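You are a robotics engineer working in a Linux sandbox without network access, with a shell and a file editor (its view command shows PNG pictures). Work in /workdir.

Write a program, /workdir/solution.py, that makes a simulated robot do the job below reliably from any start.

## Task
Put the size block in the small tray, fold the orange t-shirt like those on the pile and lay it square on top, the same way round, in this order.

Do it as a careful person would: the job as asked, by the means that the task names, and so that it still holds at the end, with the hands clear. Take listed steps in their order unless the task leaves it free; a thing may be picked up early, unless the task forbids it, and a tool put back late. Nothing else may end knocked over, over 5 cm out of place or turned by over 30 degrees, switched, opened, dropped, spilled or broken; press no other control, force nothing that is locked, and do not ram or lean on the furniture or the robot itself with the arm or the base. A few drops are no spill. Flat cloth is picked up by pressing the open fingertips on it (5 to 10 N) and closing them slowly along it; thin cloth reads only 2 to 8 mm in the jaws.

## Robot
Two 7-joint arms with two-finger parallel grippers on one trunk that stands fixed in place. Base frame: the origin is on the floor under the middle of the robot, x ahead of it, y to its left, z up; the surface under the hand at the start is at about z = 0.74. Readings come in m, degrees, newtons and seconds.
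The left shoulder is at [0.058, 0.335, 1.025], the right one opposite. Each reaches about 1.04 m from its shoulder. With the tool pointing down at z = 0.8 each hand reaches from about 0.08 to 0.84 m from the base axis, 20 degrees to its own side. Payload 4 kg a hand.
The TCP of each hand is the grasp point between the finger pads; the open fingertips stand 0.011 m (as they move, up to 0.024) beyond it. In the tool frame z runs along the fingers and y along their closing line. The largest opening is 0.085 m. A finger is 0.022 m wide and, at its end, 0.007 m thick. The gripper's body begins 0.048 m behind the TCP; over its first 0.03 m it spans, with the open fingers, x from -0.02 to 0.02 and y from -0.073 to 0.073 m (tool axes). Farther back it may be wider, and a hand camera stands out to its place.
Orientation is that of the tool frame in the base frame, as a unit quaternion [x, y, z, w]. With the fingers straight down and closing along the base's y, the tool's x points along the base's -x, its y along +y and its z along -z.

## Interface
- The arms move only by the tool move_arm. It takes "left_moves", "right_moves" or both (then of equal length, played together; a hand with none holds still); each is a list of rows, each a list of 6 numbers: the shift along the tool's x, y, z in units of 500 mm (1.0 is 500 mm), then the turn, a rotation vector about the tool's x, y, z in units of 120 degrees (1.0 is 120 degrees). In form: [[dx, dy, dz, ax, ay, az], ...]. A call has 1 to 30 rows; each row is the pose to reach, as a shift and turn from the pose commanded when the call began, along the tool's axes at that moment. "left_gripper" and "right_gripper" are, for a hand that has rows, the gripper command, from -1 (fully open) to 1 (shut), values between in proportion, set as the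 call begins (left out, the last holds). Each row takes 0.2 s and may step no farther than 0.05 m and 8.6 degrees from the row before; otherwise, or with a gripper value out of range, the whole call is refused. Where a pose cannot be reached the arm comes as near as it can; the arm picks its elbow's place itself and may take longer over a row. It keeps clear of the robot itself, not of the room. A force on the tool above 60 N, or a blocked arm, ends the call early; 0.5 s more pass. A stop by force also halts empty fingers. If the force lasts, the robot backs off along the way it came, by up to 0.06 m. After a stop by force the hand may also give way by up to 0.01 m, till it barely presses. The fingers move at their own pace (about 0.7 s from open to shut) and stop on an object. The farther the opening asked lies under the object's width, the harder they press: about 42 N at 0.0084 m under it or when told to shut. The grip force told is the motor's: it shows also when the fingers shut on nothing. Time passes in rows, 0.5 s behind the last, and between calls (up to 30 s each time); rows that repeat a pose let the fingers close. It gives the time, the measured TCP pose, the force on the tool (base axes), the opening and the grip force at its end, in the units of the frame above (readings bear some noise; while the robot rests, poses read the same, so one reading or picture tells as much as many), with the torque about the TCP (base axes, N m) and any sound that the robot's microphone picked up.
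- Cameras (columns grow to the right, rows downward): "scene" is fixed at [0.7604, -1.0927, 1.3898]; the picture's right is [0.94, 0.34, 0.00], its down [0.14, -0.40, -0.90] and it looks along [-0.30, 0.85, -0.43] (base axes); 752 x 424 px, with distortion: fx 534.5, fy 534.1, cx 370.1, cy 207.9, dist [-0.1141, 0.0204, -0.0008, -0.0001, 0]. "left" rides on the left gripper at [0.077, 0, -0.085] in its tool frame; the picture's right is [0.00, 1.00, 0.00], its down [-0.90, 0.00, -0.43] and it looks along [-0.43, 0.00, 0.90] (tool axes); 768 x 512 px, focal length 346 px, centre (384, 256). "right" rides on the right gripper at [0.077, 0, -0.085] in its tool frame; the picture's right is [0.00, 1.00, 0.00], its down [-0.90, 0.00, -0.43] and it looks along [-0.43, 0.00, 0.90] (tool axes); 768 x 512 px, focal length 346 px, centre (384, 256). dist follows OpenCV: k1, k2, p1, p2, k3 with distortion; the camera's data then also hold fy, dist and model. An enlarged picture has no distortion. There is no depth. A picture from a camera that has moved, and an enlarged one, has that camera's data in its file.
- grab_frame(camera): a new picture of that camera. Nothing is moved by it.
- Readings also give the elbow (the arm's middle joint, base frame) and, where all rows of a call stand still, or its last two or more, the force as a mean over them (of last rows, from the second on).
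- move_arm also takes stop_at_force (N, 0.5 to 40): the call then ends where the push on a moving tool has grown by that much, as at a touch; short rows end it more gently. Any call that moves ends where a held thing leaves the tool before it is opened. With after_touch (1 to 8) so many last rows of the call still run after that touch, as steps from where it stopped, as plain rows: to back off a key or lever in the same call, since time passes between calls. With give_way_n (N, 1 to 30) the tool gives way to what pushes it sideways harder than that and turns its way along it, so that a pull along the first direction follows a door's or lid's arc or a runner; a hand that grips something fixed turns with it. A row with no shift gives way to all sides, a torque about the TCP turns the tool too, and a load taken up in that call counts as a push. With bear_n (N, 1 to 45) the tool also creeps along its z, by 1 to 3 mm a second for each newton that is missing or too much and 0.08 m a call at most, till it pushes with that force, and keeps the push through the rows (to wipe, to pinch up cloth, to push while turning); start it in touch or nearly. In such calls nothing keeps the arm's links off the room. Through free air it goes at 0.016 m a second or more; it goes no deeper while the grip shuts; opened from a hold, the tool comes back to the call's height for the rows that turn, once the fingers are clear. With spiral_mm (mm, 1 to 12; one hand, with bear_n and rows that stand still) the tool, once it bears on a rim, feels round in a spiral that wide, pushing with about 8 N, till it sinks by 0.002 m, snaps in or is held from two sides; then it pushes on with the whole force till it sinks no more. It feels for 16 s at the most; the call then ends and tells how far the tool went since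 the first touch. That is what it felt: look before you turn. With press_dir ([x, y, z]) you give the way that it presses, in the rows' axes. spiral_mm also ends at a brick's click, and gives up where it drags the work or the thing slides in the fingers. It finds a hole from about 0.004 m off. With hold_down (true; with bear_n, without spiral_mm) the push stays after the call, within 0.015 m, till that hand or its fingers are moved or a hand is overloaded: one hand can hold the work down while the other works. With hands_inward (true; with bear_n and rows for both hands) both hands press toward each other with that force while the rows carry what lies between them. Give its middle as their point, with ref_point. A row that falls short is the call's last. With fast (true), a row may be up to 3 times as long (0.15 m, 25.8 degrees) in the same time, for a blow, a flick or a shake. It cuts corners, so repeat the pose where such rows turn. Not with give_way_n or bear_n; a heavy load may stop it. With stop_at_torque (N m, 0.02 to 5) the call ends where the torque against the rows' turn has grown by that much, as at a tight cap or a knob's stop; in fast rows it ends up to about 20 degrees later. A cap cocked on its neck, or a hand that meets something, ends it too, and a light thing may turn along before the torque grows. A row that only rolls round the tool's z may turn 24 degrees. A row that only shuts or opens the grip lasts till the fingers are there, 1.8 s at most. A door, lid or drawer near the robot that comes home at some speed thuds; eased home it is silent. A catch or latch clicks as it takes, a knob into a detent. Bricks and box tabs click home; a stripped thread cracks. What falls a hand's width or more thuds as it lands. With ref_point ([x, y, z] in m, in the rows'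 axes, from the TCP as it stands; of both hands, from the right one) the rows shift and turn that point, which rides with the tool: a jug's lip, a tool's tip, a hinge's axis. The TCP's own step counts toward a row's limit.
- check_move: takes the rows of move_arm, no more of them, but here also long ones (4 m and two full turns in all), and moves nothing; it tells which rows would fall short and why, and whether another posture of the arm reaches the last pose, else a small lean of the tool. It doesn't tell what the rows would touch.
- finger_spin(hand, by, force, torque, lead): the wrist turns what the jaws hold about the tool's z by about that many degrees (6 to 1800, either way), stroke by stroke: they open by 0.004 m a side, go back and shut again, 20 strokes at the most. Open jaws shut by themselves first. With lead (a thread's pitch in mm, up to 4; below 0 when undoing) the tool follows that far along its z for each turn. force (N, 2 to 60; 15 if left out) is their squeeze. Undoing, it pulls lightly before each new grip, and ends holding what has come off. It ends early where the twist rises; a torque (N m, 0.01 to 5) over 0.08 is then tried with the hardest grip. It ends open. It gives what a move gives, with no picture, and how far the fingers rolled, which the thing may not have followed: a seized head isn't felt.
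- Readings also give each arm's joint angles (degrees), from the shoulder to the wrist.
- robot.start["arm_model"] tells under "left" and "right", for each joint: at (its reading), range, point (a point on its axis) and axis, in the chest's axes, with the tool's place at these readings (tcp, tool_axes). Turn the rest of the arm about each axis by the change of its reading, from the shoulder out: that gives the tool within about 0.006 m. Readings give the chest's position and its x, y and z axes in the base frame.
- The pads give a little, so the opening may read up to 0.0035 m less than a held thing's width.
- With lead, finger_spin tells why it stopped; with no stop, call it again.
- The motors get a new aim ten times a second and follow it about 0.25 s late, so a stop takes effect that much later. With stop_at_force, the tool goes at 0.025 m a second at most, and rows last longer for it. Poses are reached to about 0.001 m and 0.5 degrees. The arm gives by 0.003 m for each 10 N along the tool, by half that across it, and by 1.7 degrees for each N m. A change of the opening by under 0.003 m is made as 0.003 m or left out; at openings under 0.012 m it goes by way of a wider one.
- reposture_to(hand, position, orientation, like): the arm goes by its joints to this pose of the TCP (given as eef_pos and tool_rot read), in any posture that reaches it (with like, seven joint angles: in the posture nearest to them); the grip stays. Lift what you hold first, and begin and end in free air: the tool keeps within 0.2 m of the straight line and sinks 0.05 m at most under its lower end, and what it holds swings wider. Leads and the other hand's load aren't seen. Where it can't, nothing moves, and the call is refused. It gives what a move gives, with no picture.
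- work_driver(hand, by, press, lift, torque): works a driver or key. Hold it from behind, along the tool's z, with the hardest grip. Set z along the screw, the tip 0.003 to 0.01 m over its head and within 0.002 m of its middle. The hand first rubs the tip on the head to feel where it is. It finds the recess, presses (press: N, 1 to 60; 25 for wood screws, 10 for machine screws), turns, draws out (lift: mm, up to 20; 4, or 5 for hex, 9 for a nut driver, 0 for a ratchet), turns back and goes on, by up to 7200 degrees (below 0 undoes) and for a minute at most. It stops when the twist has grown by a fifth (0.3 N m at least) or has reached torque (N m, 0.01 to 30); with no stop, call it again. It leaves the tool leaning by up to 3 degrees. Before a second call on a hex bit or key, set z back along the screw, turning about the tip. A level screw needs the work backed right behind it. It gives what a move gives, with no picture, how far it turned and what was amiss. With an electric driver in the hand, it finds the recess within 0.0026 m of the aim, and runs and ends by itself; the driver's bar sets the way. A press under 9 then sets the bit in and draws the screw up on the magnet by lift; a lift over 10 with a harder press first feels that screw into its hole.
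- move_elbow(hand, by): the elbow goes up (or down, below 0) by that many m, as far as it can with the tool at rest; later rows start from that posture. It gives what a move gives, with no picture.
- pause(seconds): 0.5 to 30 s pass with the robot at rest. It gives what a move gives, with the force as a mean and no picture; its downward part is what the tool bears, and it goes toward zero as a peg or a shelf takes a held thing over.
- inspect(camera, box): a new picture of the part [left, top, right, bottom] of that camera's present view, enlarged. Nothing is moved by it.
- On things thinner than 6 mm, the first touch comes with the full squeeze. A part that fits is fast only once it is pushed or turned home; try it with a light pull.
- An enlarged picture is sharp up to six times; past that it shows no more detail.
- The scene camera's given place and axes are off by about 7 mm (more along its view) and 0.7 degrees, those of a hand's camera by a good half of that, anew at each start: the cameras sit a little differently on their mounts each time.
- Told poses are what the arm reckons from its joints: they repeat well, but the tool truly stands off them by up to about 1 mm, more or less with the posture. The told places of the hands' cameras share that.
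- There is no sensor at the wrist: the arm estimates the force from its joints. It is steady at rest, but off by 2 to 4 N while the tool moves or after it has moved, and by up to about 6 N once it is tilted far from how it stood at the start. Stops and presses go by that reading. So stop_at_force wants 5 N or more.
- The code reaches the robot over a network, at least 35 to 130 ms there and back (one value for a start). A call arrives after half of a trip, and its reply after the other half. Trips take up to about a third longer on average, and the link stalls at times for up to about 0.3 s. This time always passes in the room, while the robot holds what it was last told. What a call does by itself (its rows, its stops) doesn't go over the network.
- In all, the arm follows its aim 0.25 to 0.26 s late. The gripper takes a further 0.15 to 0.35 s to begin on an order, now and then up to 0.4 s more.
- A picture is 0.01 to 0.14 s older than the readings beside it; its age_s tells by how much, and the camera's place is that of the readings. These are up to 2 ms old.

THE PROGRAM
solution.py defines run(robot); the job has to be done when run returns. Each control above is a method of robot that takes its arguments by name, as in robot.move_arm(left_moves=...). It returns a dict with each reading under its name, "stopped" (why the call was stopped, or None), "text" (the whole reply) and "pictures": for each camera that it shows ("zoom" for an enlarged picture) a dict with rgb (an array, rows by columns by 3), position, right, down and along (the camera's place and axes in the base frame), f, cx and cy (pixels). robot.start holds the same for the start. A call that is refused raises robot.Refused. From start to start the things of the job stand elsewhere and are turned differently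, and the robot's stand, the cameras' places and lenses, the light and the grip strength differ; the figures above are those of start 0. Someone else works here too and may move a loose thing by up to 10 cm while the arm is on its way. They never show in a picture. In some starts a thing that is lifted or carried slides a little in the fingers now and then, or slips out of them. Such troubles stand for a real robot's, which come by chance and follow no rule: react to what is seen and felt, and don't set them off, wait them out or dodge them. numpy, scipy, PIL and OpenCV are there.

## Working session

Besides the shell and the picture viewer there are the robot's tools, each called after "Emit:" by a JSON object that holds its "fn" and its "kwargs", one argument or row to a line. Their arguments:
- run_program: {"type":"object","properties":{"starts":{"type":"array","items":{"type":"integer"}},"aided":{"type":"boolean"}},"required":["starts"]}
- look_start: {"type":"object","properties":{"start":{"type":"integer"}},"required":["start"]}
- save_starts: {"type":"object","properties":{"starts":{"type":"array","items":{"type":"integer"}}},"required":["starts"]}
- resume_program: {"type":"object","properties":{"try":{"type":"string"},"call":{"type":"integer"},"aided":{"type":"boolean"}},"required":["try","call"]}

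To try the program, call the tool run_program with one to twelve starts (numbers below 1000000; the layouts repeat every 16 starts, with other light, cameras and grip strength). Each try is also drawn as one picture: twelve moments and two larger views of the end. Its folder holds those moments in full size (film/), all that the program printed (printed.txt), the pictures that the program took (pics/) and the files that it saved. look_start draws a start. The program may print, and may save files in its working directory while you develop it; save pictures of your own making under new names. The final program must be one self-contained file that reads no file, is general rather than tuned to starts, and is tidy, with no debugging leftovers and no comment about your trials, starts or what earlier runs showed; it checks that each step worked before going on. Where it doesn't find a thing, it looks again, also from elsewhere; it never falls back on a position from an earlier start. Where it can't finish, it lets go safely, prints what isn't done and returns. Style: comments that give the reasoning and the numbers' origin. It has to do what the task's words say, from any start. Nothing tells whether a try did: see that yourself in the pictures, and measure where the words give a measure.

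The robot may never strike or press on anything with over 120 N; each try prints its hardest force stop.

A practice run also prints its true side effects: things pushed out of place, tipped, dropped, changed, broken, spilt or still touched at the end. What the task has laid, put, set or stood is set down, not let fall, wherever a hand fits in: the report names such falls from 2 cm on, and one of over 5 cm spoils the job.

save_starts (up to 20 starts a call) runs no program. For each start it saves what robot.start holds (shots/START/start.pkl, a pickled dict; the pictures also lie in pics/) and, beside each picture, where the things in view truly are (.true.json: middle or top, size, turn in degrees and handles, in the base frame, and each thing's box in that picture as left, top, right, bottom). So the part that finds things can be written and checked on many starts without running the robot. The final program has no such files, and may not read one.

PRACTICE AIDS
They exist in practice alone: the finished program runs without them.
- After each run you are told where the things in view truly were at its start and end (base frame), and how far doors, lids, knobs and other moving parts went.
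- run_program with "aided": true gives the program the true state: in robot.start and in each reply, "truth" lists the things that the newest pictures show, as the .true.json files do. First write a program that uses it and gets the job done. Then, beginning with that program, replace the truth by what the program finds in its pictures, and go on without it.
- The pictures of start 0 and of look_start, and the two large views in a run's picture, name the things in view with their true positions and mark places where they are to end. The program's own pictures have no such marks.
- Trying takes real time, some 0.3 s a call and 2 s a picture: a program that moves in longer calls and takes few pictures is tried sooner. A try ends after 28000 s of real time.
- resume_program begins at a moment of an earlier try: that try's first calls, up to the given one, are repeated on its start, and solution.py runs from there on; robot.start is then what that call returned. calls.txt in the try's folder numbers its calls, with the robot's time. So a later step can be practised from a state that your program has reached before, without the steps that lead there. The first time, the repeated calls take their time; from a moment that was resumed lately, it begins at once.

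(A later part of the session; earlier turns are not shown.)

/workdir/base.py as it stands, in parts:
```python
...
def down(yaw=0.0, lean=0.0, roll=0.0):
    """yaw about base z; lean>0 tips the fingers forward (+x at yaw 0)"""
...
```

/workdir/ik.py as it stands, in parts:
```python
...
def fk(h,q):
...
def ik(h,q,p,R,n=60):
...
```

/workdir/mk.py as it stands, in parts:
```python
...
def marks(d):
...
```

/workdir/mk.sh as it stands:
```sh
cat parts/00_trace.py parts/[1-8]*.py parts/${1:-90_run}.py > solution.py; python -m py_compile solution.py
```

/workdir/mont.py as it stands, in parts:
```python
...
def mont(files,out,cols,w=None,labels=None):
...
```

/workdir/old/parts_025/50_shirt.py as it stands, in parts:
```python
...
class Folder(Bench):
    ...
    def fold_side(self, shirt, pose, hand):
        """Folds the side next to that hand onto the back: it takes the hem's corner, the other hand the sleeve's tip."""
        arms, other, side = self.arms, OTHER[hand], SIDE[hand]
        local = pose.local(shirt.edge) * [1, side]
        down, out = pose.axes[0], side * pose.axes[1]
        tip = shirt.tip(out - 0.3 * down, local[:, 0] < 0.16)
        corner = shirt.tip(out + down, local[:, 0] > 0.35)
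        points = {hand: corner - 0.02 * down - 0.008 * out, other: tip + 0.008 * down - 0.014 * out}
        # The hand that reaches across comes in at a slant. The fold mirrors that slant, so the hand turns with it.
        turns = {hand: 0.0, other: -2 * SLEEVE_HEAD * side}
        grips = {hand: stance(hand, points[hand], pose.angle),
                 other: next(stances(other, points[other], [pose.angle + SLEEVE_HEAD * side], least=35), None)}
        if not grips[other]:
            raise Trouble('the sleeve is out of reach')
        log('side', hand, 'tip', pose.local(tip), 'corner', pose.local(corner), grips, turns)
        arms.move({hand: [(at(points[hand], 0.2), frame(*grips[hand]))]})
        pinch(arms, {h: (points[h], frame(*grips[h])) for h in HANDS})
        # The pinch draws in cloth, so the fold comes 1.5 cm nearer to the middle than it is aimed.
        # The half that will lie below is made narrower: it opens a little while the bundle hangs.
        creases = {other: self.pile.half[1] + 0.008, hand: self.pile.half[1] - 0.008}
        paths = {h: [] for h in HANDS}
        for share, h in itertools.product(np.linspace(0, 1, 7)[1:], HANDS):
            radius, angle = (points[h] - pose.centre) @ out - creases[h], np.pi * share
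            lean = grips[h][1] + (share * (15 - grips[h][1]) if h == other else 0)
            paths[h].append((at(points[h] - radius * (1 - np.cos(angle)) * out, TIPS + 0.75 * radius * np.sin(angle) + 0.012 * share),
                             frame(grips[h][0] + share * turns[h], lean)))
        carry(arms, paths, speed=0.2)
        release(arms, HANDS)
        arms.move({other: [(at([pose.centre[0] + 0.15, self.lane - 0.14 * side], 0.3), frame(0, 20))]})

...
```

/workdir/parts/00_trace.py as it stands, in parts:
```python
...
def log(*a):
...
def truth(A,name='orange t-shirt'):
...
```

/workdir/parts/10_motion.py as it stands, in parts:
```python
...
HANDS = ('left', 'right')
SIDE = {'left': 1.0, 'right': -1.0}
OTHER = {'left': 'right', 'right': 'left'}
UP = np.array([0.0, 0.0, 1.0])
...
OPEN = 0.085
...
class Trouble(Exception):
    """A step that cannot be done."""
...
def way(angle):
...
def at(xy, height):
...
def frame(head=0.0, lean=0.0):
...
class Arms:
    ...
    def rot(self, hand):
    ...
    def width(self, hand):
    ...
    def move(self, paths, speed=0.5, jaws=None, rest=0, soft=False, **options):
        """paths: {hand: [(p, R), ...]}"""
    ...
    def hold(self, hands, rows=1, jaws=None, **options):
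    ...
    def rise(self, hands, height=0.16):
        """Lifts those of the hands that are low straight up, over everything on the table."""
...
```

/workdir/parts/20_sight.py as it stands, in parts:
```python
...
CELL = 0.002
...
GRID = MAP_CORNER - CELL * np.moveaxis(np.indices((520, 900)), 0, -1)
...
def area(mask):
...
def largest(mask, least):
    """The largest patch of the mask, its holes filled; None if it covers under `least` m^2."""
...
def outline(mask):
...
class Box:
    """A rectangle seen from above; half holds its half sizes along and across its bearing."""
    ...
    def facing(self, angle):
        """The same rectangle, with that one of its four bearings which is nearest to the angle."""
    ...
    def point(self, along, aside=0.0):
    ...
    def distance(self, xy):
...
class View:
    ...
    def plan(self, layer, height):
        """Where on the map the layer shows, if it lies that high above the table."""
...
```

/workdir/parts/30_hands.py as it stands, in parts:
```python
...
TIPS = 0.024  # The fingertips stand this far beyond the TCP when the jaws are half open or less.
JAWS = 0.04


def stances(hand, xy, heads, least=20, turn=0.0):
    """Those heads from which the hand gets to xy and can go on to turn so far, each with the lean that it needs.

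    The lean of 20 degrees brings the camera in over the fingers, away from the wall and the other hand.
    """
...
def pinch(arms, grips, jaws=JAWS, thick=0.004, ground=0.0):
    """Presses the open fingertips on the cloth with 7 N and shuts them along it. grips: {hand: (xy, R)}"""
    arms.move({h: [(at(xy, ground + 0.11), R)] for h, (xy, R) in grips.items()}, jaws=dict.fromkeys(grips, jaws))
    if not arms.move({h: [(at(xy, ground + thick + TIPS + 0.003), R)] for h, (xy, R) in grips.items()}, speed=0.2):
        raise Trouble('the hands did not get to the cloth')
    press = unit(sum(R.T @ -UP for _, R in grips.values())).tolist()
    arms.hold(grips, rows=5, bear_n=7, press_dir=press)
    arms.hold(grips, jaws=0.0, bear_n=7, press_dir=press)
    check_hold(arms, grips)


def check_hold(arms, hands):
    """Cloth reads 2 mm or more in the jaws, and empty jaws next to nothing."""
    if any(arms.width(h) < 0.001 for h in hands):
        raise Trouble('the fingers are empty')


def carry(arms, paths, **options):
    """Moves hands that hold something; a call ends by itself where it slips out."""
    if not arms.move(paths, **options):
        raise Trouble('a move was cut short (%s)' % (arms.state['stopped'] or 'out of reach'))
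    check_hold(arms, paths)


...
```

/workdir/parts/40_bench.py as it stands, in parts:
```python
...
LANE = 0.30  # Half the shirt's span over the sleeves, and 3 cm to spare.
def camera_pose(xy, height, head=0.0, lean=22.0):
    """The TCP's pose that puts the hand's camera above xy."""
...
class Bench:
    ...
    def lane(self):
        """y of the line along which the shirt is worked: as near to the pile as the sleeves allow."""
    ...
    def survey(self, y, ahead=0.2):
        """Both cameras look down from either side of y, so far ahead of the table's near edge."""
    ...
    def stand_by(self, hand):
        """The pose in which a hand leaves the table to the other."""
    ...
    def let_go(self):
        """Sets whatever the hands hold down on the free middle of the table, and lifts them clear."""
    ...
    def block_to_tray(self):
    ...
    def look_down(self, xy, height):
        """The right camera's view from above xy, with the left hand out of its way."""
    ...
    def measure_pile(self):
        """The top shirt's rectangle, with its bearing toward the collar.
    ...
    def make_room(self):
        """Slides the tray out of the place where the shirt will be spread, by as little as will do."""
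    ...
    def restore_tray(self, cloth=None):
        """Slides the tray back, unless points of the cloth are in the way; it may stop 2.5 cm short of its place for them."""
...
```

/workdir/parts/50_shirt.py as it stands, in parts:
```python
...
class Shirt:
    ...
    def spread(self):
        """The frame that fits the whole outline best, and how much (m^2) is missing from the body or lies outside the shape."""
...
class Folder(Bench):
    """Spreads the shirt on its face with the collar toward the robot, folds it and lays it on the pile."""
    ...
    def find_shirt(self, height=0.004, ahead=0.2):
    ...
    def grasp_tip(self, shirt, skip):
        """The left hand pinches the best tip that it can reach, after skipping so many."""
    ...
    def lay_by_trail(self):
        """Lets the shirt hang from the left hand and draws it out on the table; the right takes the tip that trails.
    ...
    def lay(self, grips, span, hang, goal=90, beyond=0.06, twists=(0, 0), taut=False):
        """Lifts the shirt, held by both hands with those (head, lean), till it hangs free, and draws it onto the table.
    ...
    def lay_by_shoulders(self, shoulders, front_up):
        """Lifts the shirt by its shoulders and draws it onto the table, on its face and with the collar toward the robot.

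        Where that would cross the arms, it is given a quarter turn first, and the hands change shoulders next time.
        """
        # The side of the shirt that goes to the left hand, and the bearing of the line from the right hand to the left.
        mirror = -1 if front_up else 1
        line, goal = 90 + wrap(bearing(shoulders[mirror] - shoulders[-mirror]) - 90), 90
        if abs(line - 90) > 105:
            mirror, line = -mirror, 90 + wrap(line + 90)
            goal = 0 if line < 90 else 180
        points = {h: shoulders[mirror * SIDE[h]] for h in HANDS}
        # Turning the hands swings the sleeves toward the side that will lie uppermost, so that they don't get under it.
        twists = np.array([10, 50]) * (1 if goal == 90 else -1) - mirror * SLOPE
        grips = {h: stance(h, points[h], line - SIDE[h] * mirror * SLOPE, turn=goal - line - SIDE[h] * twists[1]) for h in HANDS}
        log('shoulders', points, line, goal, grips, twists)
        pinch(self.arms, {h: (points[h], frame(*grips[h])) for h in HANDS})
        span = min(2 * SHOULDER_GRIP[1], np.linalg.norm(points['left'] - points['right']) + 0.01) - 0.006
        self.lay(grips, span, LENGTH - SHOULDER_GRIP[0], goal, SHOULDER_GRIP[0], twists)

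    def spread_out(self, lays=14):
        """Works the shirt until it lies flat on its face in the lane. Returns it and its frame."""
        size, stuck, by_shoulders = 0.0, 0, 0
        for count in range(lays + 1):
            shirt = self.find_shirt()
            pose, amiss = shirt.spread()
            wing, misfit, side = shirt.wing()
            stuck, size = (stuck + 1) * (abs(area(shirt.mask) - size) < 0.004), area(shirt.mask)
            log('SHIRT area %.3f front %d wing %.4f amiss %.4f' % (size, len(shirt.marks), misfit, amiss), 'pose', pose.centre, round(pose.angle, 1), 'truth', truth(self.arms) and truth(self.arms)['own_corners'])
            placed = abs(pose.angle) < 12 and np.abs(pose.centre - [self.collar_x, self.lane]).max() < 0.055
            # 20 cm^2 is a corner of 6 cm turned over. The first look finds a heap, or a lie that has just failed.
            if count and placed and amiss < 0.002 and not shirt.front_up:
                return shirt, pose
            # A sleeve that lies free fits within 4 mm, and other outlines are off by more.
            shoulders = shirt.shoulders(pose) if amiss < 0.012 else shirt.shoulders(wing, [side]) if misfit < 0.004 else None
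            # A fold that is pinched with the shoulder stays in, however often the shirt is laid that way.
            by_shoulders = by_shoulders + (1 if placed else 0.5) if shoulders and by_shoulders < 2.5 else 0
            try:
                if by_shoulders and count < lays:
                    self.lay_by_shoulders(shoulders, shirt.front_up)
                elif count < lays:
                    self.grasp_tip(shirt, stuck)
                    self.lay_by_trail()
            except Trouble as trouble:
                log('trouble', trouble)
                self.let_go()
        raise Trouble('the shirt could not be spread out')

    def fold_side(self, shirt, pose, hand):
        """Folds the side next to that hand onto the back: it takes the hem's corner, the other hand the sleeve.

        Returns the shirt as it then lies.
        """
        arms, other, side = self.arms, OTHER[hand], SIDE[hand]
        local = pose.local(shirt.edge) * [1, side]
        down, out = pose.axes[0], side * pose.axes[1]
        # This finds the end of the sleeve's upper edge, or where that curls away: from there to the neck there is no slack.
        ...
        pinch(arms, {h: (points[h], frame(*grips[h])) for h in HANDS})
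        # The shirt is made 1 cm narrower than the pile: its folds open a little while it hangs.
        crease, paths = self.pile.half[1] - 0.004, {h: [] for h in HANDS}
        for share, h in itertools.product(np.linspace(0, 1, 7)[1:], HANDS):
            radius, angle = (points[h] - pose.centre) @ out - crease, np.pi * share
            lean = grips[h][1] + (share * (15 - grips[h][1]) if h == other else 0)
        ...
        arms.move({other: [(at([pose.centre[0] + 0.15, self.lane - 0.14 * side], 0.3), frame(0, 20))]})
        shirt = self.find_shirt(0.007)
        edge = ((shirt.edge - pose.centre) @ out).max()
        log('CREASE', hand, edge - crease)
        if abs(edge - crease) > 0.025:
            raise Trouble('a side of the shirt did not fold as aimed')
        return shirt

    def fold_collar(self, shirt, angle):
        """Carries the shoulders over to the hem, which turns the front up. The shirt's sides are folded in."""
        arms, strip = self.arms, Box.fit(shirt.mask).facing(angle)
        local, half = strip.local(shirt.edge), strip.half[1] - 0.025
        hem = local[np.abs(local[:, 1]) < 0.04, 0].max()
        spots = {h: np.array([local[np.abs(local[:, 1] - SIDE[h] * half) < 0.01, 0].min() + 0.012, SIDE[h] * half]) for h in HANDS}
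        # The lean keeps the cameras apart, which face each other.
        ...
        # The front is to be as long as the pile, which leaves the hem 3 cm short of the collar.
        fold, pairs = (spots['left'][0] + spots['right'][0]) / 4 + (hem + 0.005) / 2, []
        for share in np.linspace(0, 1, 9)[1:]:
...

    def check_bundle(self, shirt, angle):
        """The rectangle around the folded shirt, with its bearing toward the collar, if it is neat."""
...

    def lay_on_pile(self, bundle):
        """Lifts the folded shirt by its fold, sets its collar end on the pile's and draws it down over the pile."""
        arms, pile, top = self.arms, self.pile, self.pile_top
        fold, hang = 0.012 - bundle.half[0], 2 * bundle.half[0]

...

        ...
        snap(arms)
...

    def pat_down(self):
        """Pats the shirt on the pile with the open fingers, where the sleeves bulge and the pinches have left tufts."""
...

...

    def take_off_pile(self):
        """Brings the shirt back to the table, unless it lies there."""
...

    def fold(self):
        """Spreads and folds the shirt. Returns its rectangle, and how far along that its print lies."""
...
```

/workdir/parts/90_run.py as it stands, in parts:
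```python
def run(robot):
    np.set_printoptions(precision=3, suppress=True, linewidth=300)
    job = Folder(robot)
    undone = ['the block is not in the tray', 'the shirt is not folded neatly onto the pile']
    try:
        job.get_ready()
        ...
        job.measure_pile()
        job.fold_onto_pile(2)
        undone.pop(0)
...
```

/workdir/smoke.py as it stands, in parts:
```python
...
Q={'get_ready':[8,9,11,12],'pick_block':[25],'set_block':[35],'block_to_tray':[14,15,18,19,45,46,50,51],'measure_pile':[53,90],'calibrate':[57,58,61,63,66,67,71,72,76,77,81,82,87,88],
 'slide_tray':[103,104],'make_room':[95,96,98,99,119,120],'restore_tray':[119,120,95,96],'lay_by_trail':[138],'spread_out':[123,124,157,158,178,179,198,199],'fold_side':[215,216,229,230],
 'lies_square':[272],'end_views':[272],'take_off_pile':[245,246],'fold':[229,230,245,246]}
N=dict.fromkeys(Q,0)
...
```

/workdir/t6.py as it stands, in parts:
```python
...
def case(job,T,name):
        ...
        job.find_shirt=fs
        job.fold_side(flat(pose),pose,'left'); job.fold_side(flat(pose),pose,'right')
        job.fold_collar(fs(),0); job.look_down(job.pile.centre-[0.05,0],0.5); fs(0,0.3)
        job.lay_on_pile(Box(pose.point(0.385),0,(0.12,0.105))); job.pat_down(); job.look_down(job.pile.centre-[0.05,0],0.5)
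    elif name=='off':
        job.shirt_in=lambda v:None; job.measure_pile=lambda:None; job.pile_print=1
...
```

View /workdir/v/a.png

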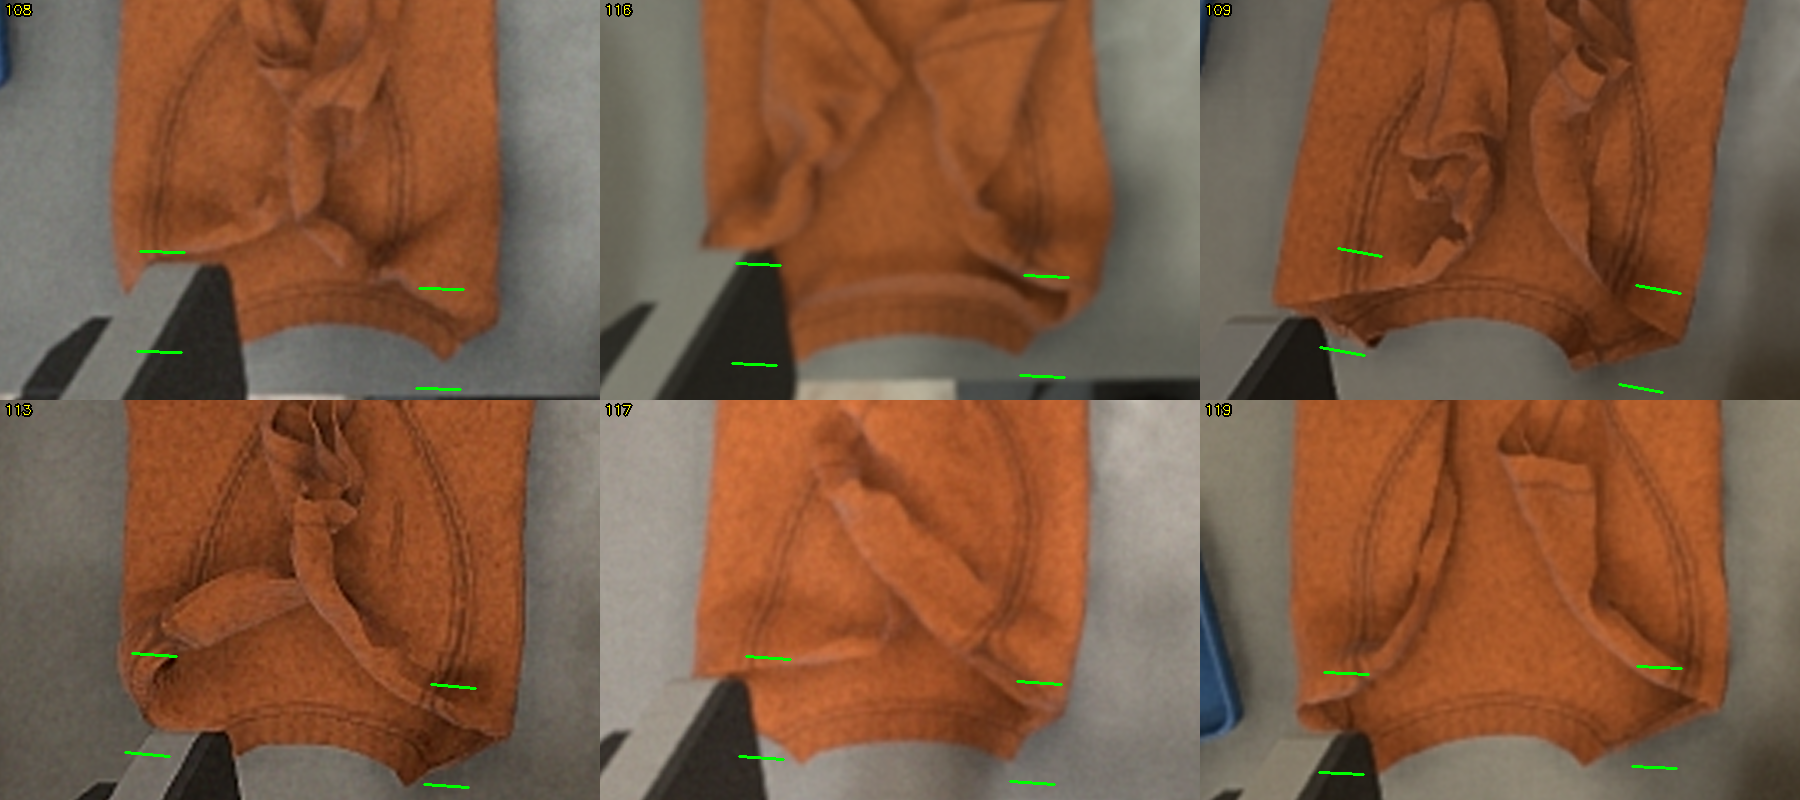

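```bash
cd /workdir; ls runs/026_start115/film/; python - <<'EOF'
import ik,numpy as np
np.set_printoptions(precision=3,suppress=True)
print(ik.fk('left',np.array([-40,70,-104,106,61,75,20.]))[2])
from mk import *
d='runs/026_start115'
M=marks(d); i=[k for k,m in enumerate(M) if 'cut short' in m[0]][0]
fs=[d+'/pics/000_scene.png']+[m[1] for m in M[i-2:i+2] if m[1]]+sorted(glob.glob(d+'/pics/*left.png'))[1:3]
mont(fs,'v/a.png',3,w=640)
EOF
```

```text
00_0s.png
01_35s.png
02_68s.png
03_95s.png
04_124s.png
05_159s.png
06_209s.png
07_263s.png
08_329s.png
09_411s.png
10_543s.png
11_656s.png
[[0.06  0.33  0.896]
 [0.057 0.334 1.025]
 [0.204 0.466 1.097]
 [0.353 0.593 1.175]
 [0.421 0.398 1.206]
 [0.457 0.3   1.22 ]
 [0.463 0.235 1.065]]
```

View /workdir/v/a.png

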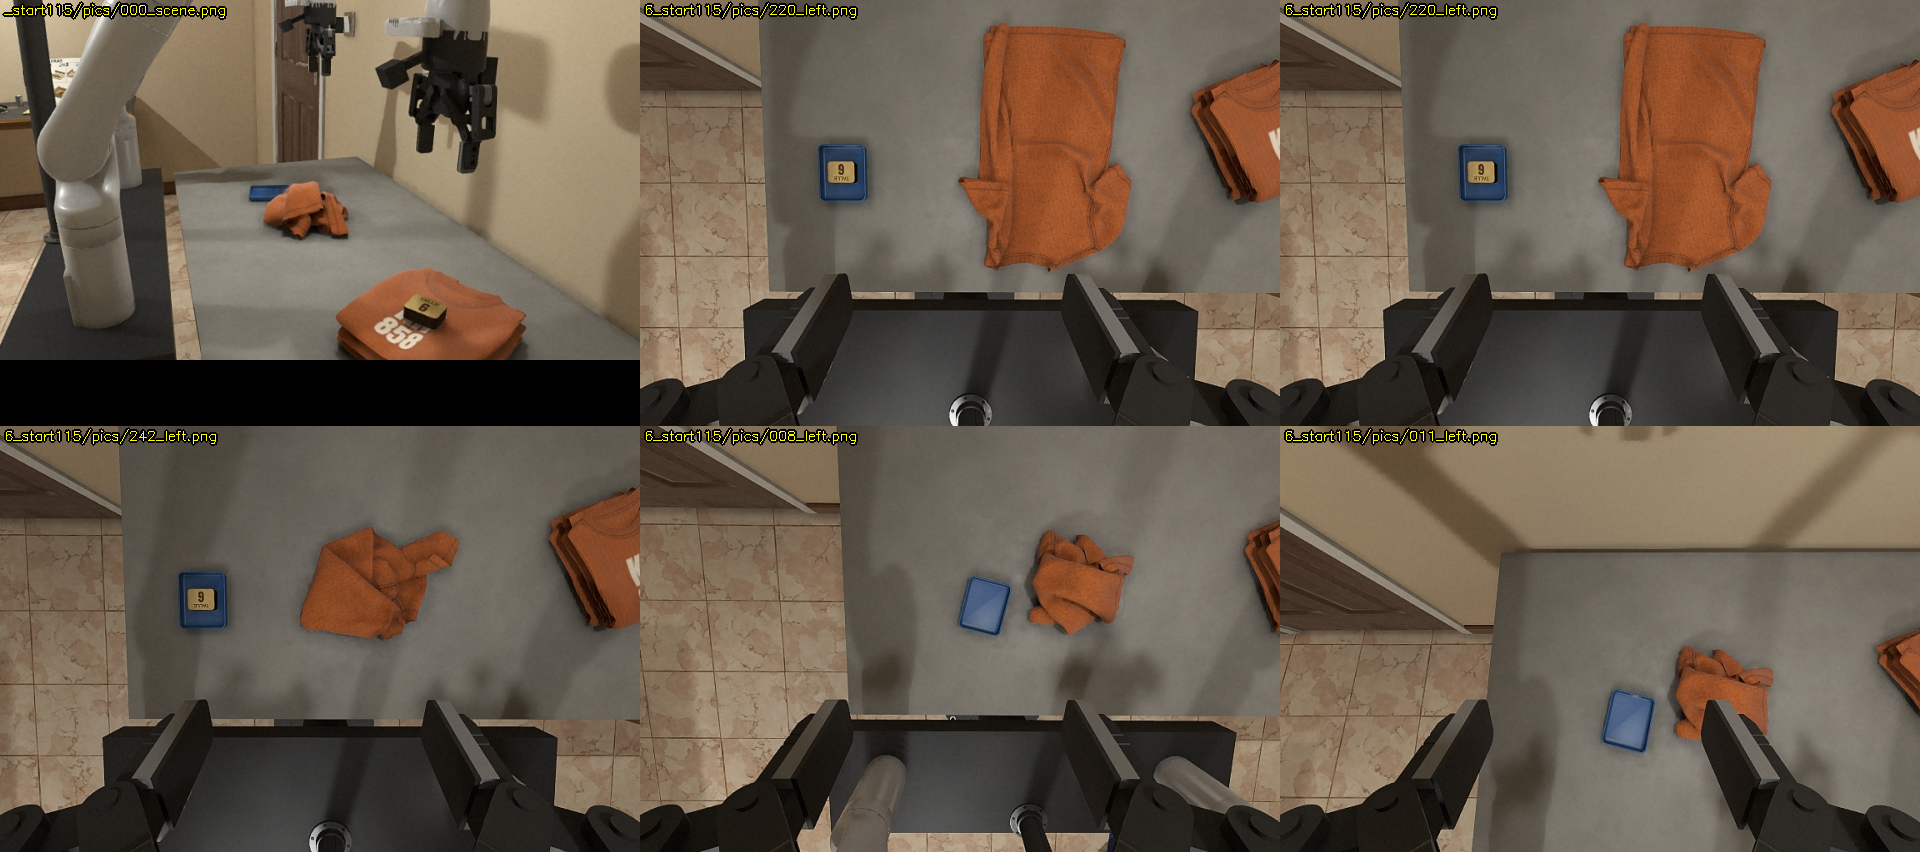

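```bash
cd /workdir; grep -H "passed its limit" runs/0[12]*/log.txt | grep -v '^[^:]*:trouble' | sed -E 's/\(the readings.*measured one//' | cut -c1-260; grep -h -oE "\(row [0-9]+: [^;]*" runs/02[3-6]*/log.txt | sed -E 's/row [0-9]+//' | sort | uniq -c; grep -H "(row" runs/026*/log.txt | grep -v start108 | cut -c1-260
```

```text
runs/020_start38/log.txt:   134.5 w 475 move 5 rows stopped in row 2 (right hand): the force on the tool passed its limit at 60 N  l [0.509, -0.025, 1.126] F-3.0 w0.0051 r [0.505, -0.064, 1.018] F3.0 w0.0402
runs/026_start115/log.txt:   368.3 w1462 move 14 rows stopped in row 14 (left hand): the force on the tool passed its limit at 60 N  |l 0.463 0.177 0.930 F-0.7 w3.7 q-40,70,-104,106,61,75,20 s87 |r 0.380 -0.579 1.202 F2.3 w85.3 q-82,48,-122,69,55,118,-11 s92
      3 (: joint 1 at its end (1 is at the shoulder)
      1 (: the arm can't take that pose from this posture
     16 (: the arm would meet the other arm
runs/026_start115/log.txt:   655.8 w3001 move 9 rows  |l 0.378 0.580 1.199 F0.7 w85.3 q-70,10,-34,70,-0,94,37 s9 |r 0.397 -0.469 0.930 F1.7 w85.3 q-170,-3,-146,142,63,3,-66 s-6 (row 3: the arm can't take that pose from this posture; short by 0.007 m and 7.0 de
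```

```bash
cd /workdir; cp -r parts old/parts_026; python - <<'EOF'
p='parts/30_hands.py'; s=open(p).read()
s=s.replace('''JAWS = 0.04

''','''JAWS = 0.04


class Missed(Trouble):
    """A pinch that took nothing, and so left the cloth as it lay."""

''',1)
s=s.replace('''    arms.hold(grips, jaws=0.0, bear_n=7, press_dir=press)
    check_hold(arms, grips)


def check_hold(arms, hands):
    """Cloth reads 2 mm or more in the jaws, and empty jaws next to nothing."""
    if any(arms.width(h) < 0.001 for h in hands):
        raise Trouble('the fingers are empty')
''','''    arms.hold(grips, jaws=0.0, bear_n=7, press_dir=press)
    if empty(arms, grips):
        raise Missed('a pinch took no cloth')


def empty(arms, hands):
    """Cloth reads 2 mm or more in the jaws, and empty jaws next to nothing."""
    return any(arms.width(h) < 0.001 for h in hands)
''')
s=s.replace('''    check_hold(arms, paths)
''','''    if empty(arms, paths):
        raise Trouble('the load slipped out of the fingers')
''')
open(p,'w').write(s)

p='parts/50_shirt.py'; s=open(p).read()
s=s.replace('''        if abs(line - 90) > 105:
''','''        # The hand at the far shoulder gets past the other hand only on its own side of the lane.
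        own_side = (line - 90) * (shoulders[1][1] + shoulders[-1][1] - 2 * self.lane) < 0
        if abs(line - 90) > (105 if own_side else 75):
''')
a=s.index("    def spread_out("); b=s.index("    def fold_side(")
s=s[:a]+'''    def smooth_sleeve(self, pose, hand):
        """Strokes the sleeve next to that hand outward, while the other hand holds the back down.

        A sleeve that is left turned over onto the back would make a lump right on the crease.
        """
        arms, other = self.arms, OTHER[hand]

        def spot(hand, down, aside, height, lean=25):
            # The pile and the tray begin LANE from the middle; the hand takes 3.5 cm.
            x, y = pose.point(down, aside * SIDE[hand])
            R = frame(pose.angle - 90 * SIDE[hand], lean)
            return at([x, np.clip(y, self.lane - LANE + 0.035, self.lane + LANE - 0.035)], height) - TIPS * R[:, 2], R

        arms.move({h: [spot(h, 0.17, 0.075, 0.09)] for h in HANDS}, jaws=dict.fromkeys(HANDS, JAWS))
        arms.move({h: [spot(h, 0.17, 0.075, 0.011)] for h in HANDS}, speed=0.2)
        arms.hold([other], rows=5, bear_n=15, hold_down=True, press_dir=(arms.rot(other).T @ -UP).tolist())
        # The fingers' lowest corners pass 6 mm above the table: over the body's two layers, but not over a third.
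        arms.move({hand: [spot(hand, 0.17, 0.09, SWEEP), spot(hand, 0.16, 0.17, SWEEP), spot(hand, 0.135, 0.27, SWEEP - 0.003, 8), spot(hand, 0.135, 0.27, 0.09, 8)]}, speed=0.12)
        arms.move({other: [spot(other, 0.17, 0.075, 0.09)]}, speed=0.2)

    def spread_out(self, lays=16):
        """Works the shirt until it lies flat on its face in the lane. Returns its frame."""
        size, stuck, by_shoulders, smoothed = 0.0, 0, 0, False
        for count in range(lays):
            shirt = self.find_shirt()
            pose, amiss = shirt.spread()
            wing, misfit, side = shirt.wing()
            stuck, size = (stuck + 1) * (abs(area(shirt.mask) - size) < 0.004), area(shirt.mask)
            log('SHIRT area %.3f front %d wing %.4f amiss %.4f' % (size, len(shirt.marks), misfit, amiss), 'pose', pose.centre, round(pose.angle, 1), 'span', pose.local(shirt.edge)[:, 1].max().round(3), pose.local(shirt.edge)[:, 1].min().round(3), 'truth', truth(self.arms) and truth(self.arms)['own_corners'])
            placed = abs(pose.angle) < 12 and np.abs(pose.centre - [self.collar_x, self.lane]).max() < 0.055
            # 20 cm^2 is a corner of 6 cm turned over.
            flat = placed and amiss < 0.002 and not shirt.front_up
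            curled = [h for h in HANDS if (SIDE[h] * pose.local(shirt.edge)[:, 1]).max() < 0.255]
            if flat and (smoothed or not curled):
                return pose
            # A sleeve that lies free fits within 4 mm, and other outlines are off by more.
            shoulders = shirt.shoulders(pose) if amiss < 0.012 else shirt.shoulders(wing, [side]) if misfit < 0.004 else None
            # A fold that is pinched with the shoulder stays in, however often the shirt is laid that way.
            by_shoulders = by_shoulders + (0 if flat else 1 if placed else 0.5) if shoulders and by_shoulders < 2.5 else 0
            smoothed = flat
            try:
                if flat:
                    log('SMOOTH', curled)
                    for hand in curled:
                        self.smooth_sleeve(pose, hand)
                elif by_shoulders:
                    self.lay_by_shoulders(shoulders, shirt.front_up)
                else:
                    self.grasp_tip(shirt, stuck)
                    self.lay_by_trail()
            except Trouble as trouble:
                log('trouble', trouble)
                self.let_go()
        raise Trouble('the shirt could not be spread out')

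'''+s[b:]
s=s.replace('''    def fold_side(self, shirt, pose, hand):
        """Folds the side next to that hand onto the back: it takes the hem's corner, the other hand the sleeve.

        Returns the shirt as it then lies.
        """
        arms, other, side = self.arms, OTHER[hand], SIDE[hand]
''','''    def fold_side(self, pose, hand):
        """Folds the side next to that hand onto the back: it takes the hem's corner, the other hand the sleeve."""
        arms, other, side, shirt = self.arms, OTHER[hand], SIDE[hand], self.find_shirt()
''')
s=s.replace('''        # The shirt is made 1 cm narrower than the pile: its folds open a little while it hangs.
        crease, paths = self.pile.half[1] - 0.004, {h: [] for h in HANDS}
''','''        # The shoulders are made 1.5 cm narrower than the pile: their folds open a little when the shirt is lifted.
        creases, paths = {hand: self.pile.half[1] - 0.001, other: self.pile.half[1] - 0.007}, {h: [] for h in HANDS}
''')
s=s.replace("(points[h] - pose.centre) @ out - crease, np.pi * share","(points[h] - pose.centre) @ out - creases[h], np.pi * share")
s=s.replace('''        shirt = self.find_shirt(0.007)
        edge = ((shirt.edge - pose.centre) @ out).max()
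        log('CREASE', hand, edge - crease)
        if abs(edge - crease) > 0.025:
            raise Trouble('a side of the shirt did not fold as aimed')
        return shirt

    def fold_collar(self, shirt, angle):
        """Carries the shoulders over to the hem, which turns the front up. The shirt's sides are folded in."""
''','''        edge = ((self.find_shirt(0.007).edge - pose.centre) @ out).max()
        log('CREASE', hand, edge - self.pile.half[1])
        if abs(edge - self.pile.half[1]) > 0.02:
            raise Trouble('a side of the shirt did not fold as aimed')

    def fold_collar(self, angle):
        """Carries the shoulders over to the hem, which turns the front up. The shirt's sides are folded in."""
        shirt = self.find_shirt(0.007)
''')
s=s.replace("< 0.01, 0].min() + 0.012, SIDE[h] * half])","< 0.01, 0].min() + 0.023, SIDE[h] * half])")
s=s.replace("/ 4 + (hem + 0.005) / 2, []","/ 4 + (hem - 0.008) / 2, []")
a=s.index("    def check_bundle("); b=s.index("    def lay_on_pile(")
s=s[:a]+'''    def find_bundle(self, angle, strict):
        """The rectangle around the folded shirt, with its bearing toward the collar. strict: it has to be neat."""
        shirt = self.find_shirt(0.018, 0.3)
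        fit = Box.fit(shirt.mask).facing(angle)
        local = fit.local(shirt.edge)
        low, high = local.min(0), local.max(0)
        log('BUNDLE', fit.centre, fit.angle, 'fit', 2 * fit.half, 'extent', high - low, 'out', low + fit.half, high - fit.half, 'fill %.3f' % (area(shirt.mask) / np.prod(high - low)), 'print', len(shirt.marks), len(shirt.marks) and fit.local(shirt.marks.mean(0)) - [low[0], 0], 'truth', truth(self.arms))
        # The limits are a little tighter than those of a neat fold: 2.5 cm in size, 1.5 cm sticking out.
        if strict and (np.abs(high - low - 2 * self.pile.half).max() > 0.028 or max(high[1], -low[1]) > fit.half[1] + 0.016):
            raise Trouble('the folded shirt has not the size of the pile')
        # The print lies on the middle line, like the collar; 35 of its 44 cm^2 have to show.
        if strict and (len(shirt.marks) * CELL ** 2 < 0.0035 or abs(fit.local(shirt.marks.mean(0))[1]) > 0.016):
            raise Trouble('the front of the shirt is not in the middle')
        return Box(fit.point((low[0] + high[0]) / 2), fit.angle, [(high[0] - low[0]) / 2, fit.half[1]])

'''+s[b:]
s=s.replace('''    def lay_on_pile(self, bundle):
        """Lifts the folded shirt by its fold, sets its collar end on the pile's and draws it down over the pile."""
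        arms, pile, top = self.arms, self.pile, self.pile_top
''','''    def lay_on_pile(self, angle, strict):
        """Lifts the folded shirt by its fold, sets its collar end on the pile's and draws it down over the pile."""
        self.measure_pile()
        arms, pile, top, bundle = self.arms, self.pile, self.pile_top, self.find_bundle(angle, strict)
''')
a=s.index("    def pat_down("); b=s.index("    def take_off_pile(")
s=s[:a]+'''    def pat_down(self, thick=0.008):
        """Pats the shirt on the pile with the open fingers, along its sides, where the folds stand up."""
        arms, top = self.arms, self.pile_top
        arms.rise(HANDS, top + 0.15)
        arms.move({'left': [self.stand_by('left')]})
        R = frame(self.pile.angle + 90, 10)
        arms.move({'right': [(at(self.pile.centre, top + 0.12), R)]}, jaws={'right': OPEN})
        for aside in (0.08, 0.04, -0.04, -0.08):
            # Wide open, the fingers are 9 cm apart and end 13 mm under the TCP.
            arms.move({'right': [(at(self.pile.point(along, aside), top + 0.013 + z), R)
                                 for along in (-0.058, -0.028, 0.002, 0.032) for z in (0.042, thick, thick, 0.042)]}, speed=0.06)

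    def lies_square(self):
        """Whether, from above, nothing stands out from the pile and the print lies in its middle."""
        pile, view = self.pile, self.look_down(self.pile.centre - [0.05, 0], 0.5)
        # The shirt's edges stand 12 mm above the pile, its top 22 mm.
        mask = largest(view.plan('orange', self.pile_top + 0.012) & view.plan('clear', self.pile_top + 0.012), 0.01)
        marks = GRID[view.plan('white', self.pile_top + 0.022) & (pile.distance(GRID) < -0.01)]
        log('END', len(marks), len(marks) and pile.local(marks.mean(0)), pile.local(outline(mask)).min(0) + pile.half, pile.local(outline(mask)).max(0) - pile.half, truth(self.arms))
        if mask is None or len(marks) * CELL ** 2 < 0.0026:
            return False
        return pile.distance(outline(mask)).max() < 0.018 and np.abs(pile.local(marks.mean(0)) + [0.01, 0]).max() < 0.02

'''+s[b:]
a=s.index("    def fold(self)")
s=s[:a]+'''    def again(self, step, *arguments):
        """Does a step, with up to two more looks and tries where its pinch takes nothing."""
        for _ in range(2):
            try:
                return step(*arguments)
            except Missed:
                log('trouble missed')
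                self.let_go()
        return step(*arguments)

    def fold_onto_pile(self, rounds=5):
        """Folds the shirt and lays it on the pile; where a step fails, it begins again from the spreading."""
        for count in range(1, rounds + 1):
            try:
                if count > 1:
                    self.take_off_pile()
                self.make_room()
                pose = self.spread_out()
                for hand in HANDS:
                    self.again(self.fold_side, pose, hand)
                # The tray is back in its place, and the block is in it, before the last fold is made.
                self.restore_tray(self.find_shirt(0.007).edge)
                self.block_to_tray()
                self.again(self.fold_collar, pose.angle)
                self.again(self.lay_on_pile, pose.angle, count < rounds)
                pat_test(self)
                if self.lies_square():
                    return
                raise Trouble('the shirt does not lie square on the pile')
            except Trouble as trouble:
                log('trouble', trouble)
                if count == rounds:
                    raise
                self.let_go()
'''
open(p,'w').write(s)

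p='parts/00_trace.py'; s=open(p).read()
s+='''def three_views(job):
    A=job.arms; A.rise(HANDS,0.25); A.move({'left':[job.stand_by('left')]})
    for aside in (0.06,-0.06,0): A.move({'right':[camera_pose(job.pile.centre+[-0.03,aside],0.45,0,20)]},jaws={'right':OPEN},rest=1); job.view('right')
    log('VIEWS',truth(A))
def pat_test(job):
    three_views(job); job.lies_square(); job.pat_down(0.012); three_views(job); job.lies_square(); job.pat_down(0.003)
'''
open(p,'w').write(s)
p='parts/90_run.py'; s=open(p).read()
s=s.replace("job.fold_onto_pile(2)","job.fold_onto_pile(1)").replace("    job = Folder(robot)\n","    job = Folder(robot)\n    global SWEEP; SWEEP = (0.009, 0.012)[int(robot.start['left_eef_pos'][0] * 1e4) % 2]; log('SWEEP', SWEEP)\n")
open(p,'w').write(s)

s=open('smoke.py').read()
s=s.replace("'spread_out':[123,124,157,158,178,179,198,199],'fold_side':[215,216,229,230]","'spread_out':[123,124,157,158,178,179,198,199],'fold_side':[198,199,215,216,215,216,229,230]").replace("'fold':[229,230,245,246]","'fold_collar':[229,230],'find_bundle':[245,246],'three_views':[272],'fold_onto_pile':[229,230]")
open('smoke.py','w').write(s)
s=open('t6.py').read()
s=s.replace("job.fold_side(flat(pose),pose,'left'); job.fold_side(flat(pose),pose,'right')\n        job.fold_collar(fs(),0); job.look_down(job.pile.centre-[0.05,0],0.5); fs(0,0.3)\n        job.lay_on_pile(Box(pose.point(0.385),0,(0.12,0.105)))",
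"""job.find_shirt=lambda *a: fs(*a) if a else (job.survey(job.lane),flat(pose))[1]
        job.fold_side(pose,'left'); job.fold_side(pose,'right'); job.fold_collar(0)
        job.measure_pile=lambda:job.look_down(job.pile.centre-[0.05,0],0.5); job.find_bundle=lambda *a:(fs(0,0.3),Box(pose.point(0.385),0,(0.12,0.105)))[1]
        job.lay_on_pile(0,1)""")
s=s.replace("    elif name=='off':","    elif name=='smooth':\n        S.SWEEP=0.01; pose=Box((job.collar_x,job.lane),0); job.smooth_sleeve(pose,'left'); job.smooth_sleeve(pose,'right')\n    elif name=='off':")
open('t6.py','w').write(s)
EOF
sh mk.sh; (for g in 0,1,2,3,4,5,6,7 8,9,10,11,12,13,14,15; do timeout 550 python t6.py $g fold,smooth > /tmp/t6_$g.txt 2>&1 & done; wait); cat /tmp/t6_0,1,2,3,4* /tmp/t6_8,9,10,11,12*
```

```text
0 fold t 128 gap 0.045@41 sw [62, 44]  []
0 smooth t 19 gap 0.042@10 sw [15, 45]  []
1 fold t 125 gap 0.036@23 sw [56, 42]  []
1 smooth t 19 gap 0.042@11 sw [14, 48]  []
2 fold t 117 gap 0.045@43 sw [53, -33]  []
2 smooth t 19 gap 0.043@11 sw [4, 34]  []
3 fold t 125 gap 0.045@45 sw [26, 13]  []
3 smooth t 20 gap 0.043@10 sw [-21, 7]  []
4 fold t 127 gap 0.045@41 sw [61, 46]  []
4 smooth t 19 gap 0.043@4 sw [-4, 39]  []
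5 fold t 121 gap 0.045@41 sw [50, 19]  []
5 smooth t 20 gap 0.042@11 sw [24, 8]  []
6 fold t 116 gap 0.045@42 sw [39, 44]  []
6 smooth t 19 gap 0.043@4 sw [0, 42]  []
7 fold t 121 gap 0.021@23 sw [55, 32]  []
7 smooth t 20 gap 0.042@10 sw [23, 25]  []
8 fold t 121 gap 0.045@41 sw [39, -6]  []
8 smooth t 20 gap 0.043@2 sw [-3, -16]  []
9 fold t 122 gap 0.045@43 sw [42, 14]  []
9 smooth t 20 gap 0.043@10 sw [23, 8]  []
10 fold t 119 gap 0.045@41 sw [40, -8]  []
10 smooth t 20 gap 0.043@2 sw [-3, -20]  []
11 fold t 120 gap 0.040@8 sw [53, 38]  []
11 smooth t 19 gap 0.042@10 sw [16, 46]  []
12 fold t 125 gap 0.021@8 sw [55, 45]  []
12 smooth t 20 gap 0.042@10 sw [21, 26]  []
13 fold t 116 gap 0.045@41 sw [23, 23]  []
13 smooth t 19 gap 0.043@2 sw [-4, 28]  []
14 fold t 124 gap 0.015@8 sw [48, 38]  []
14 smooth t 19 gap 0.042@10 sw [21, 50]  []
15 fold t 122 gap 0.045@42 sw [38, 11]  []
15 smooth t 20 gap 0.042@2 sw [21, 5]  []
```

```bash
cd /workdir && wc -l parts/* solution.py && cat parts/00_trace* parts/90_run*
```

```text
    33 parts/00_trace.py
   204 parts/10_motion.py
   189 parts/20_sight.py
    62 parts/30_hands.py
   342 parts/40_bench.py
   464 parts/50_shirt.py
    28 parts/90_run.py
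    16 parts/x0.py
    10 parts/x1.py
    24 parts/x2.py
    30 parts/x3.py
    32 parts/x4.py
    13 parts/x4b.py
    28 parts/x5.py
    19 parts/xs.py
  1322 solution.py
  2816 total
import time as _time, sys as _sys
_T0=_time.time(); _LOG=[]
def log(*a):
    if not _LOG: _LOG.append(open('log.txt','w'))
    print(*a,file=_LOG[0],flush=True)
def swivel(s,h):
    R=Rotation.from_quat(s[h+'_tool_rot']).as_matrix(); w=unit(np.array(s[h+'_eef_pos'])-WRIST*R[:,2]-SHOULDER[h]); e=np.array(s[h+'_elbow'])-SHOULDER[h]
    up=unit(UP-w[2]*w); return SIDE[h]*np.degrees(np.arctan2(e@np.cross(up,w),e@up))
def trace(A,tag):
    s=A.state
    extra=[l[l.find('(row'):] if '(row' in l else l for l in s['text'].split('\n') if 'short' in l or 'sound' in l or 'heard' in l]
    log('   %5.1f w%4.0f %s'%(s['clock'],_time.time()-_T0,tag),s['stopped'] or '',*['|%s %.3f %.3f %.3f F%s w%.1f q%s s%.0f'%(h[0],*s[h+'_eef_pos'],s[h+'_force'][2],1000*s[h+'_width'],','.join('%.0f'%q for q in s[h+'_joint angles']),swivel(s,h)) for h in ('left','right')],*extra)
def truth(A,name='orange t-shirt'):
    for t in A.state.get('truth',[]):
        if t['name']==name: return t
def snap(A,size=0.42):
    c=A.robot.start.get('pictures',{}).get('scene')
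    if not c: return
    d=(A.pos('left')+A.pos('right'))/2; d[2]=(d[2]+0.76)/2; d=d-c['position']; z=d@c['along']
    u,v,r=c['cx']+c['f']*(d@c['right'])/z,c['cy']+c['f']*(d@c['down'])/z,c['f']*size/z/1.5
    try: A.robot.inspect(camera='scene',box=[int(max(u-r,0)),int(max(v-0.8*r,0)),int(min(u+r,751)),int(min(v+0.8*r,423))])
    except A.robot.Refused as e: log('snap',e)
def end_views(job):
    if job.pile_print is None: return
    A=job.arms; A.move({'left':[job.stand_by('left')]})
    for aside in (0.06,-0.06,0): A.move({'right':[camera_pose(job.pile.centre+[-0.03,aside],0.45,0,20)]},jaws={'right':OPEN},rest=1); job.view('right')
    for head in (-60,60): A.move({'right':[camera_pose(job.pile.centre-0.28*way(head),0.3,head,60)]},rest=1); job.view('right')
def three_views(job):
    A=job.arms; A.rise(HANDS,0.25); A.move({'left':[job.stand_by('left')]})
    for aside in (0.06,-0.06,0): A.move({'right':[camera_pose(job.pile.centre+[-0.03,aside],0.45,0,20)]},jaws={'right':OPEN},rest=1); job.view('right')
    log('VIEWS',truth(A))
def pat_test(job):
    three_views(job); job.lies_square(); job.pat_down(0.012); three_views(job); job.lies_square(); job.pat_down(0.003)


def run(robot):
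    np.set_printoptions(precision=3, suppress=True, linewidth=300)
    job = Folder(robot)
    global SWEEP; SWEEP = (0.009, 0.012)[int(robot.start['left_eef_pos'][0] * 1e4) % 2]; log('SWEEP', SWEEP)
    undone = ['the block is not in the tray', 'the shirt is not folded neatly onto the pile']
    try:
        job.get_ready()
        block = job.block_to_tray()
        undone.pop(0)
        job.measure_pile()
        job.feel_pile()
        job.calibrate(block)
        job.measure_pile()
        job.fold_onto_pile(1)
        undone.pop(0)
    except Trouble as trouble:
        print('Stopped: %s.' % trouble)
    try:
        job.let_go()
        job.restore_tray()
        job.arms.rise(HANDS, 0.3)
    except Trouble as trouble:
        undone.append('the table is not tidied (%s)' % trouble)
    if undone:
        print('Not done: %s.' % '; '.join(undone))
    end_views(job)
```

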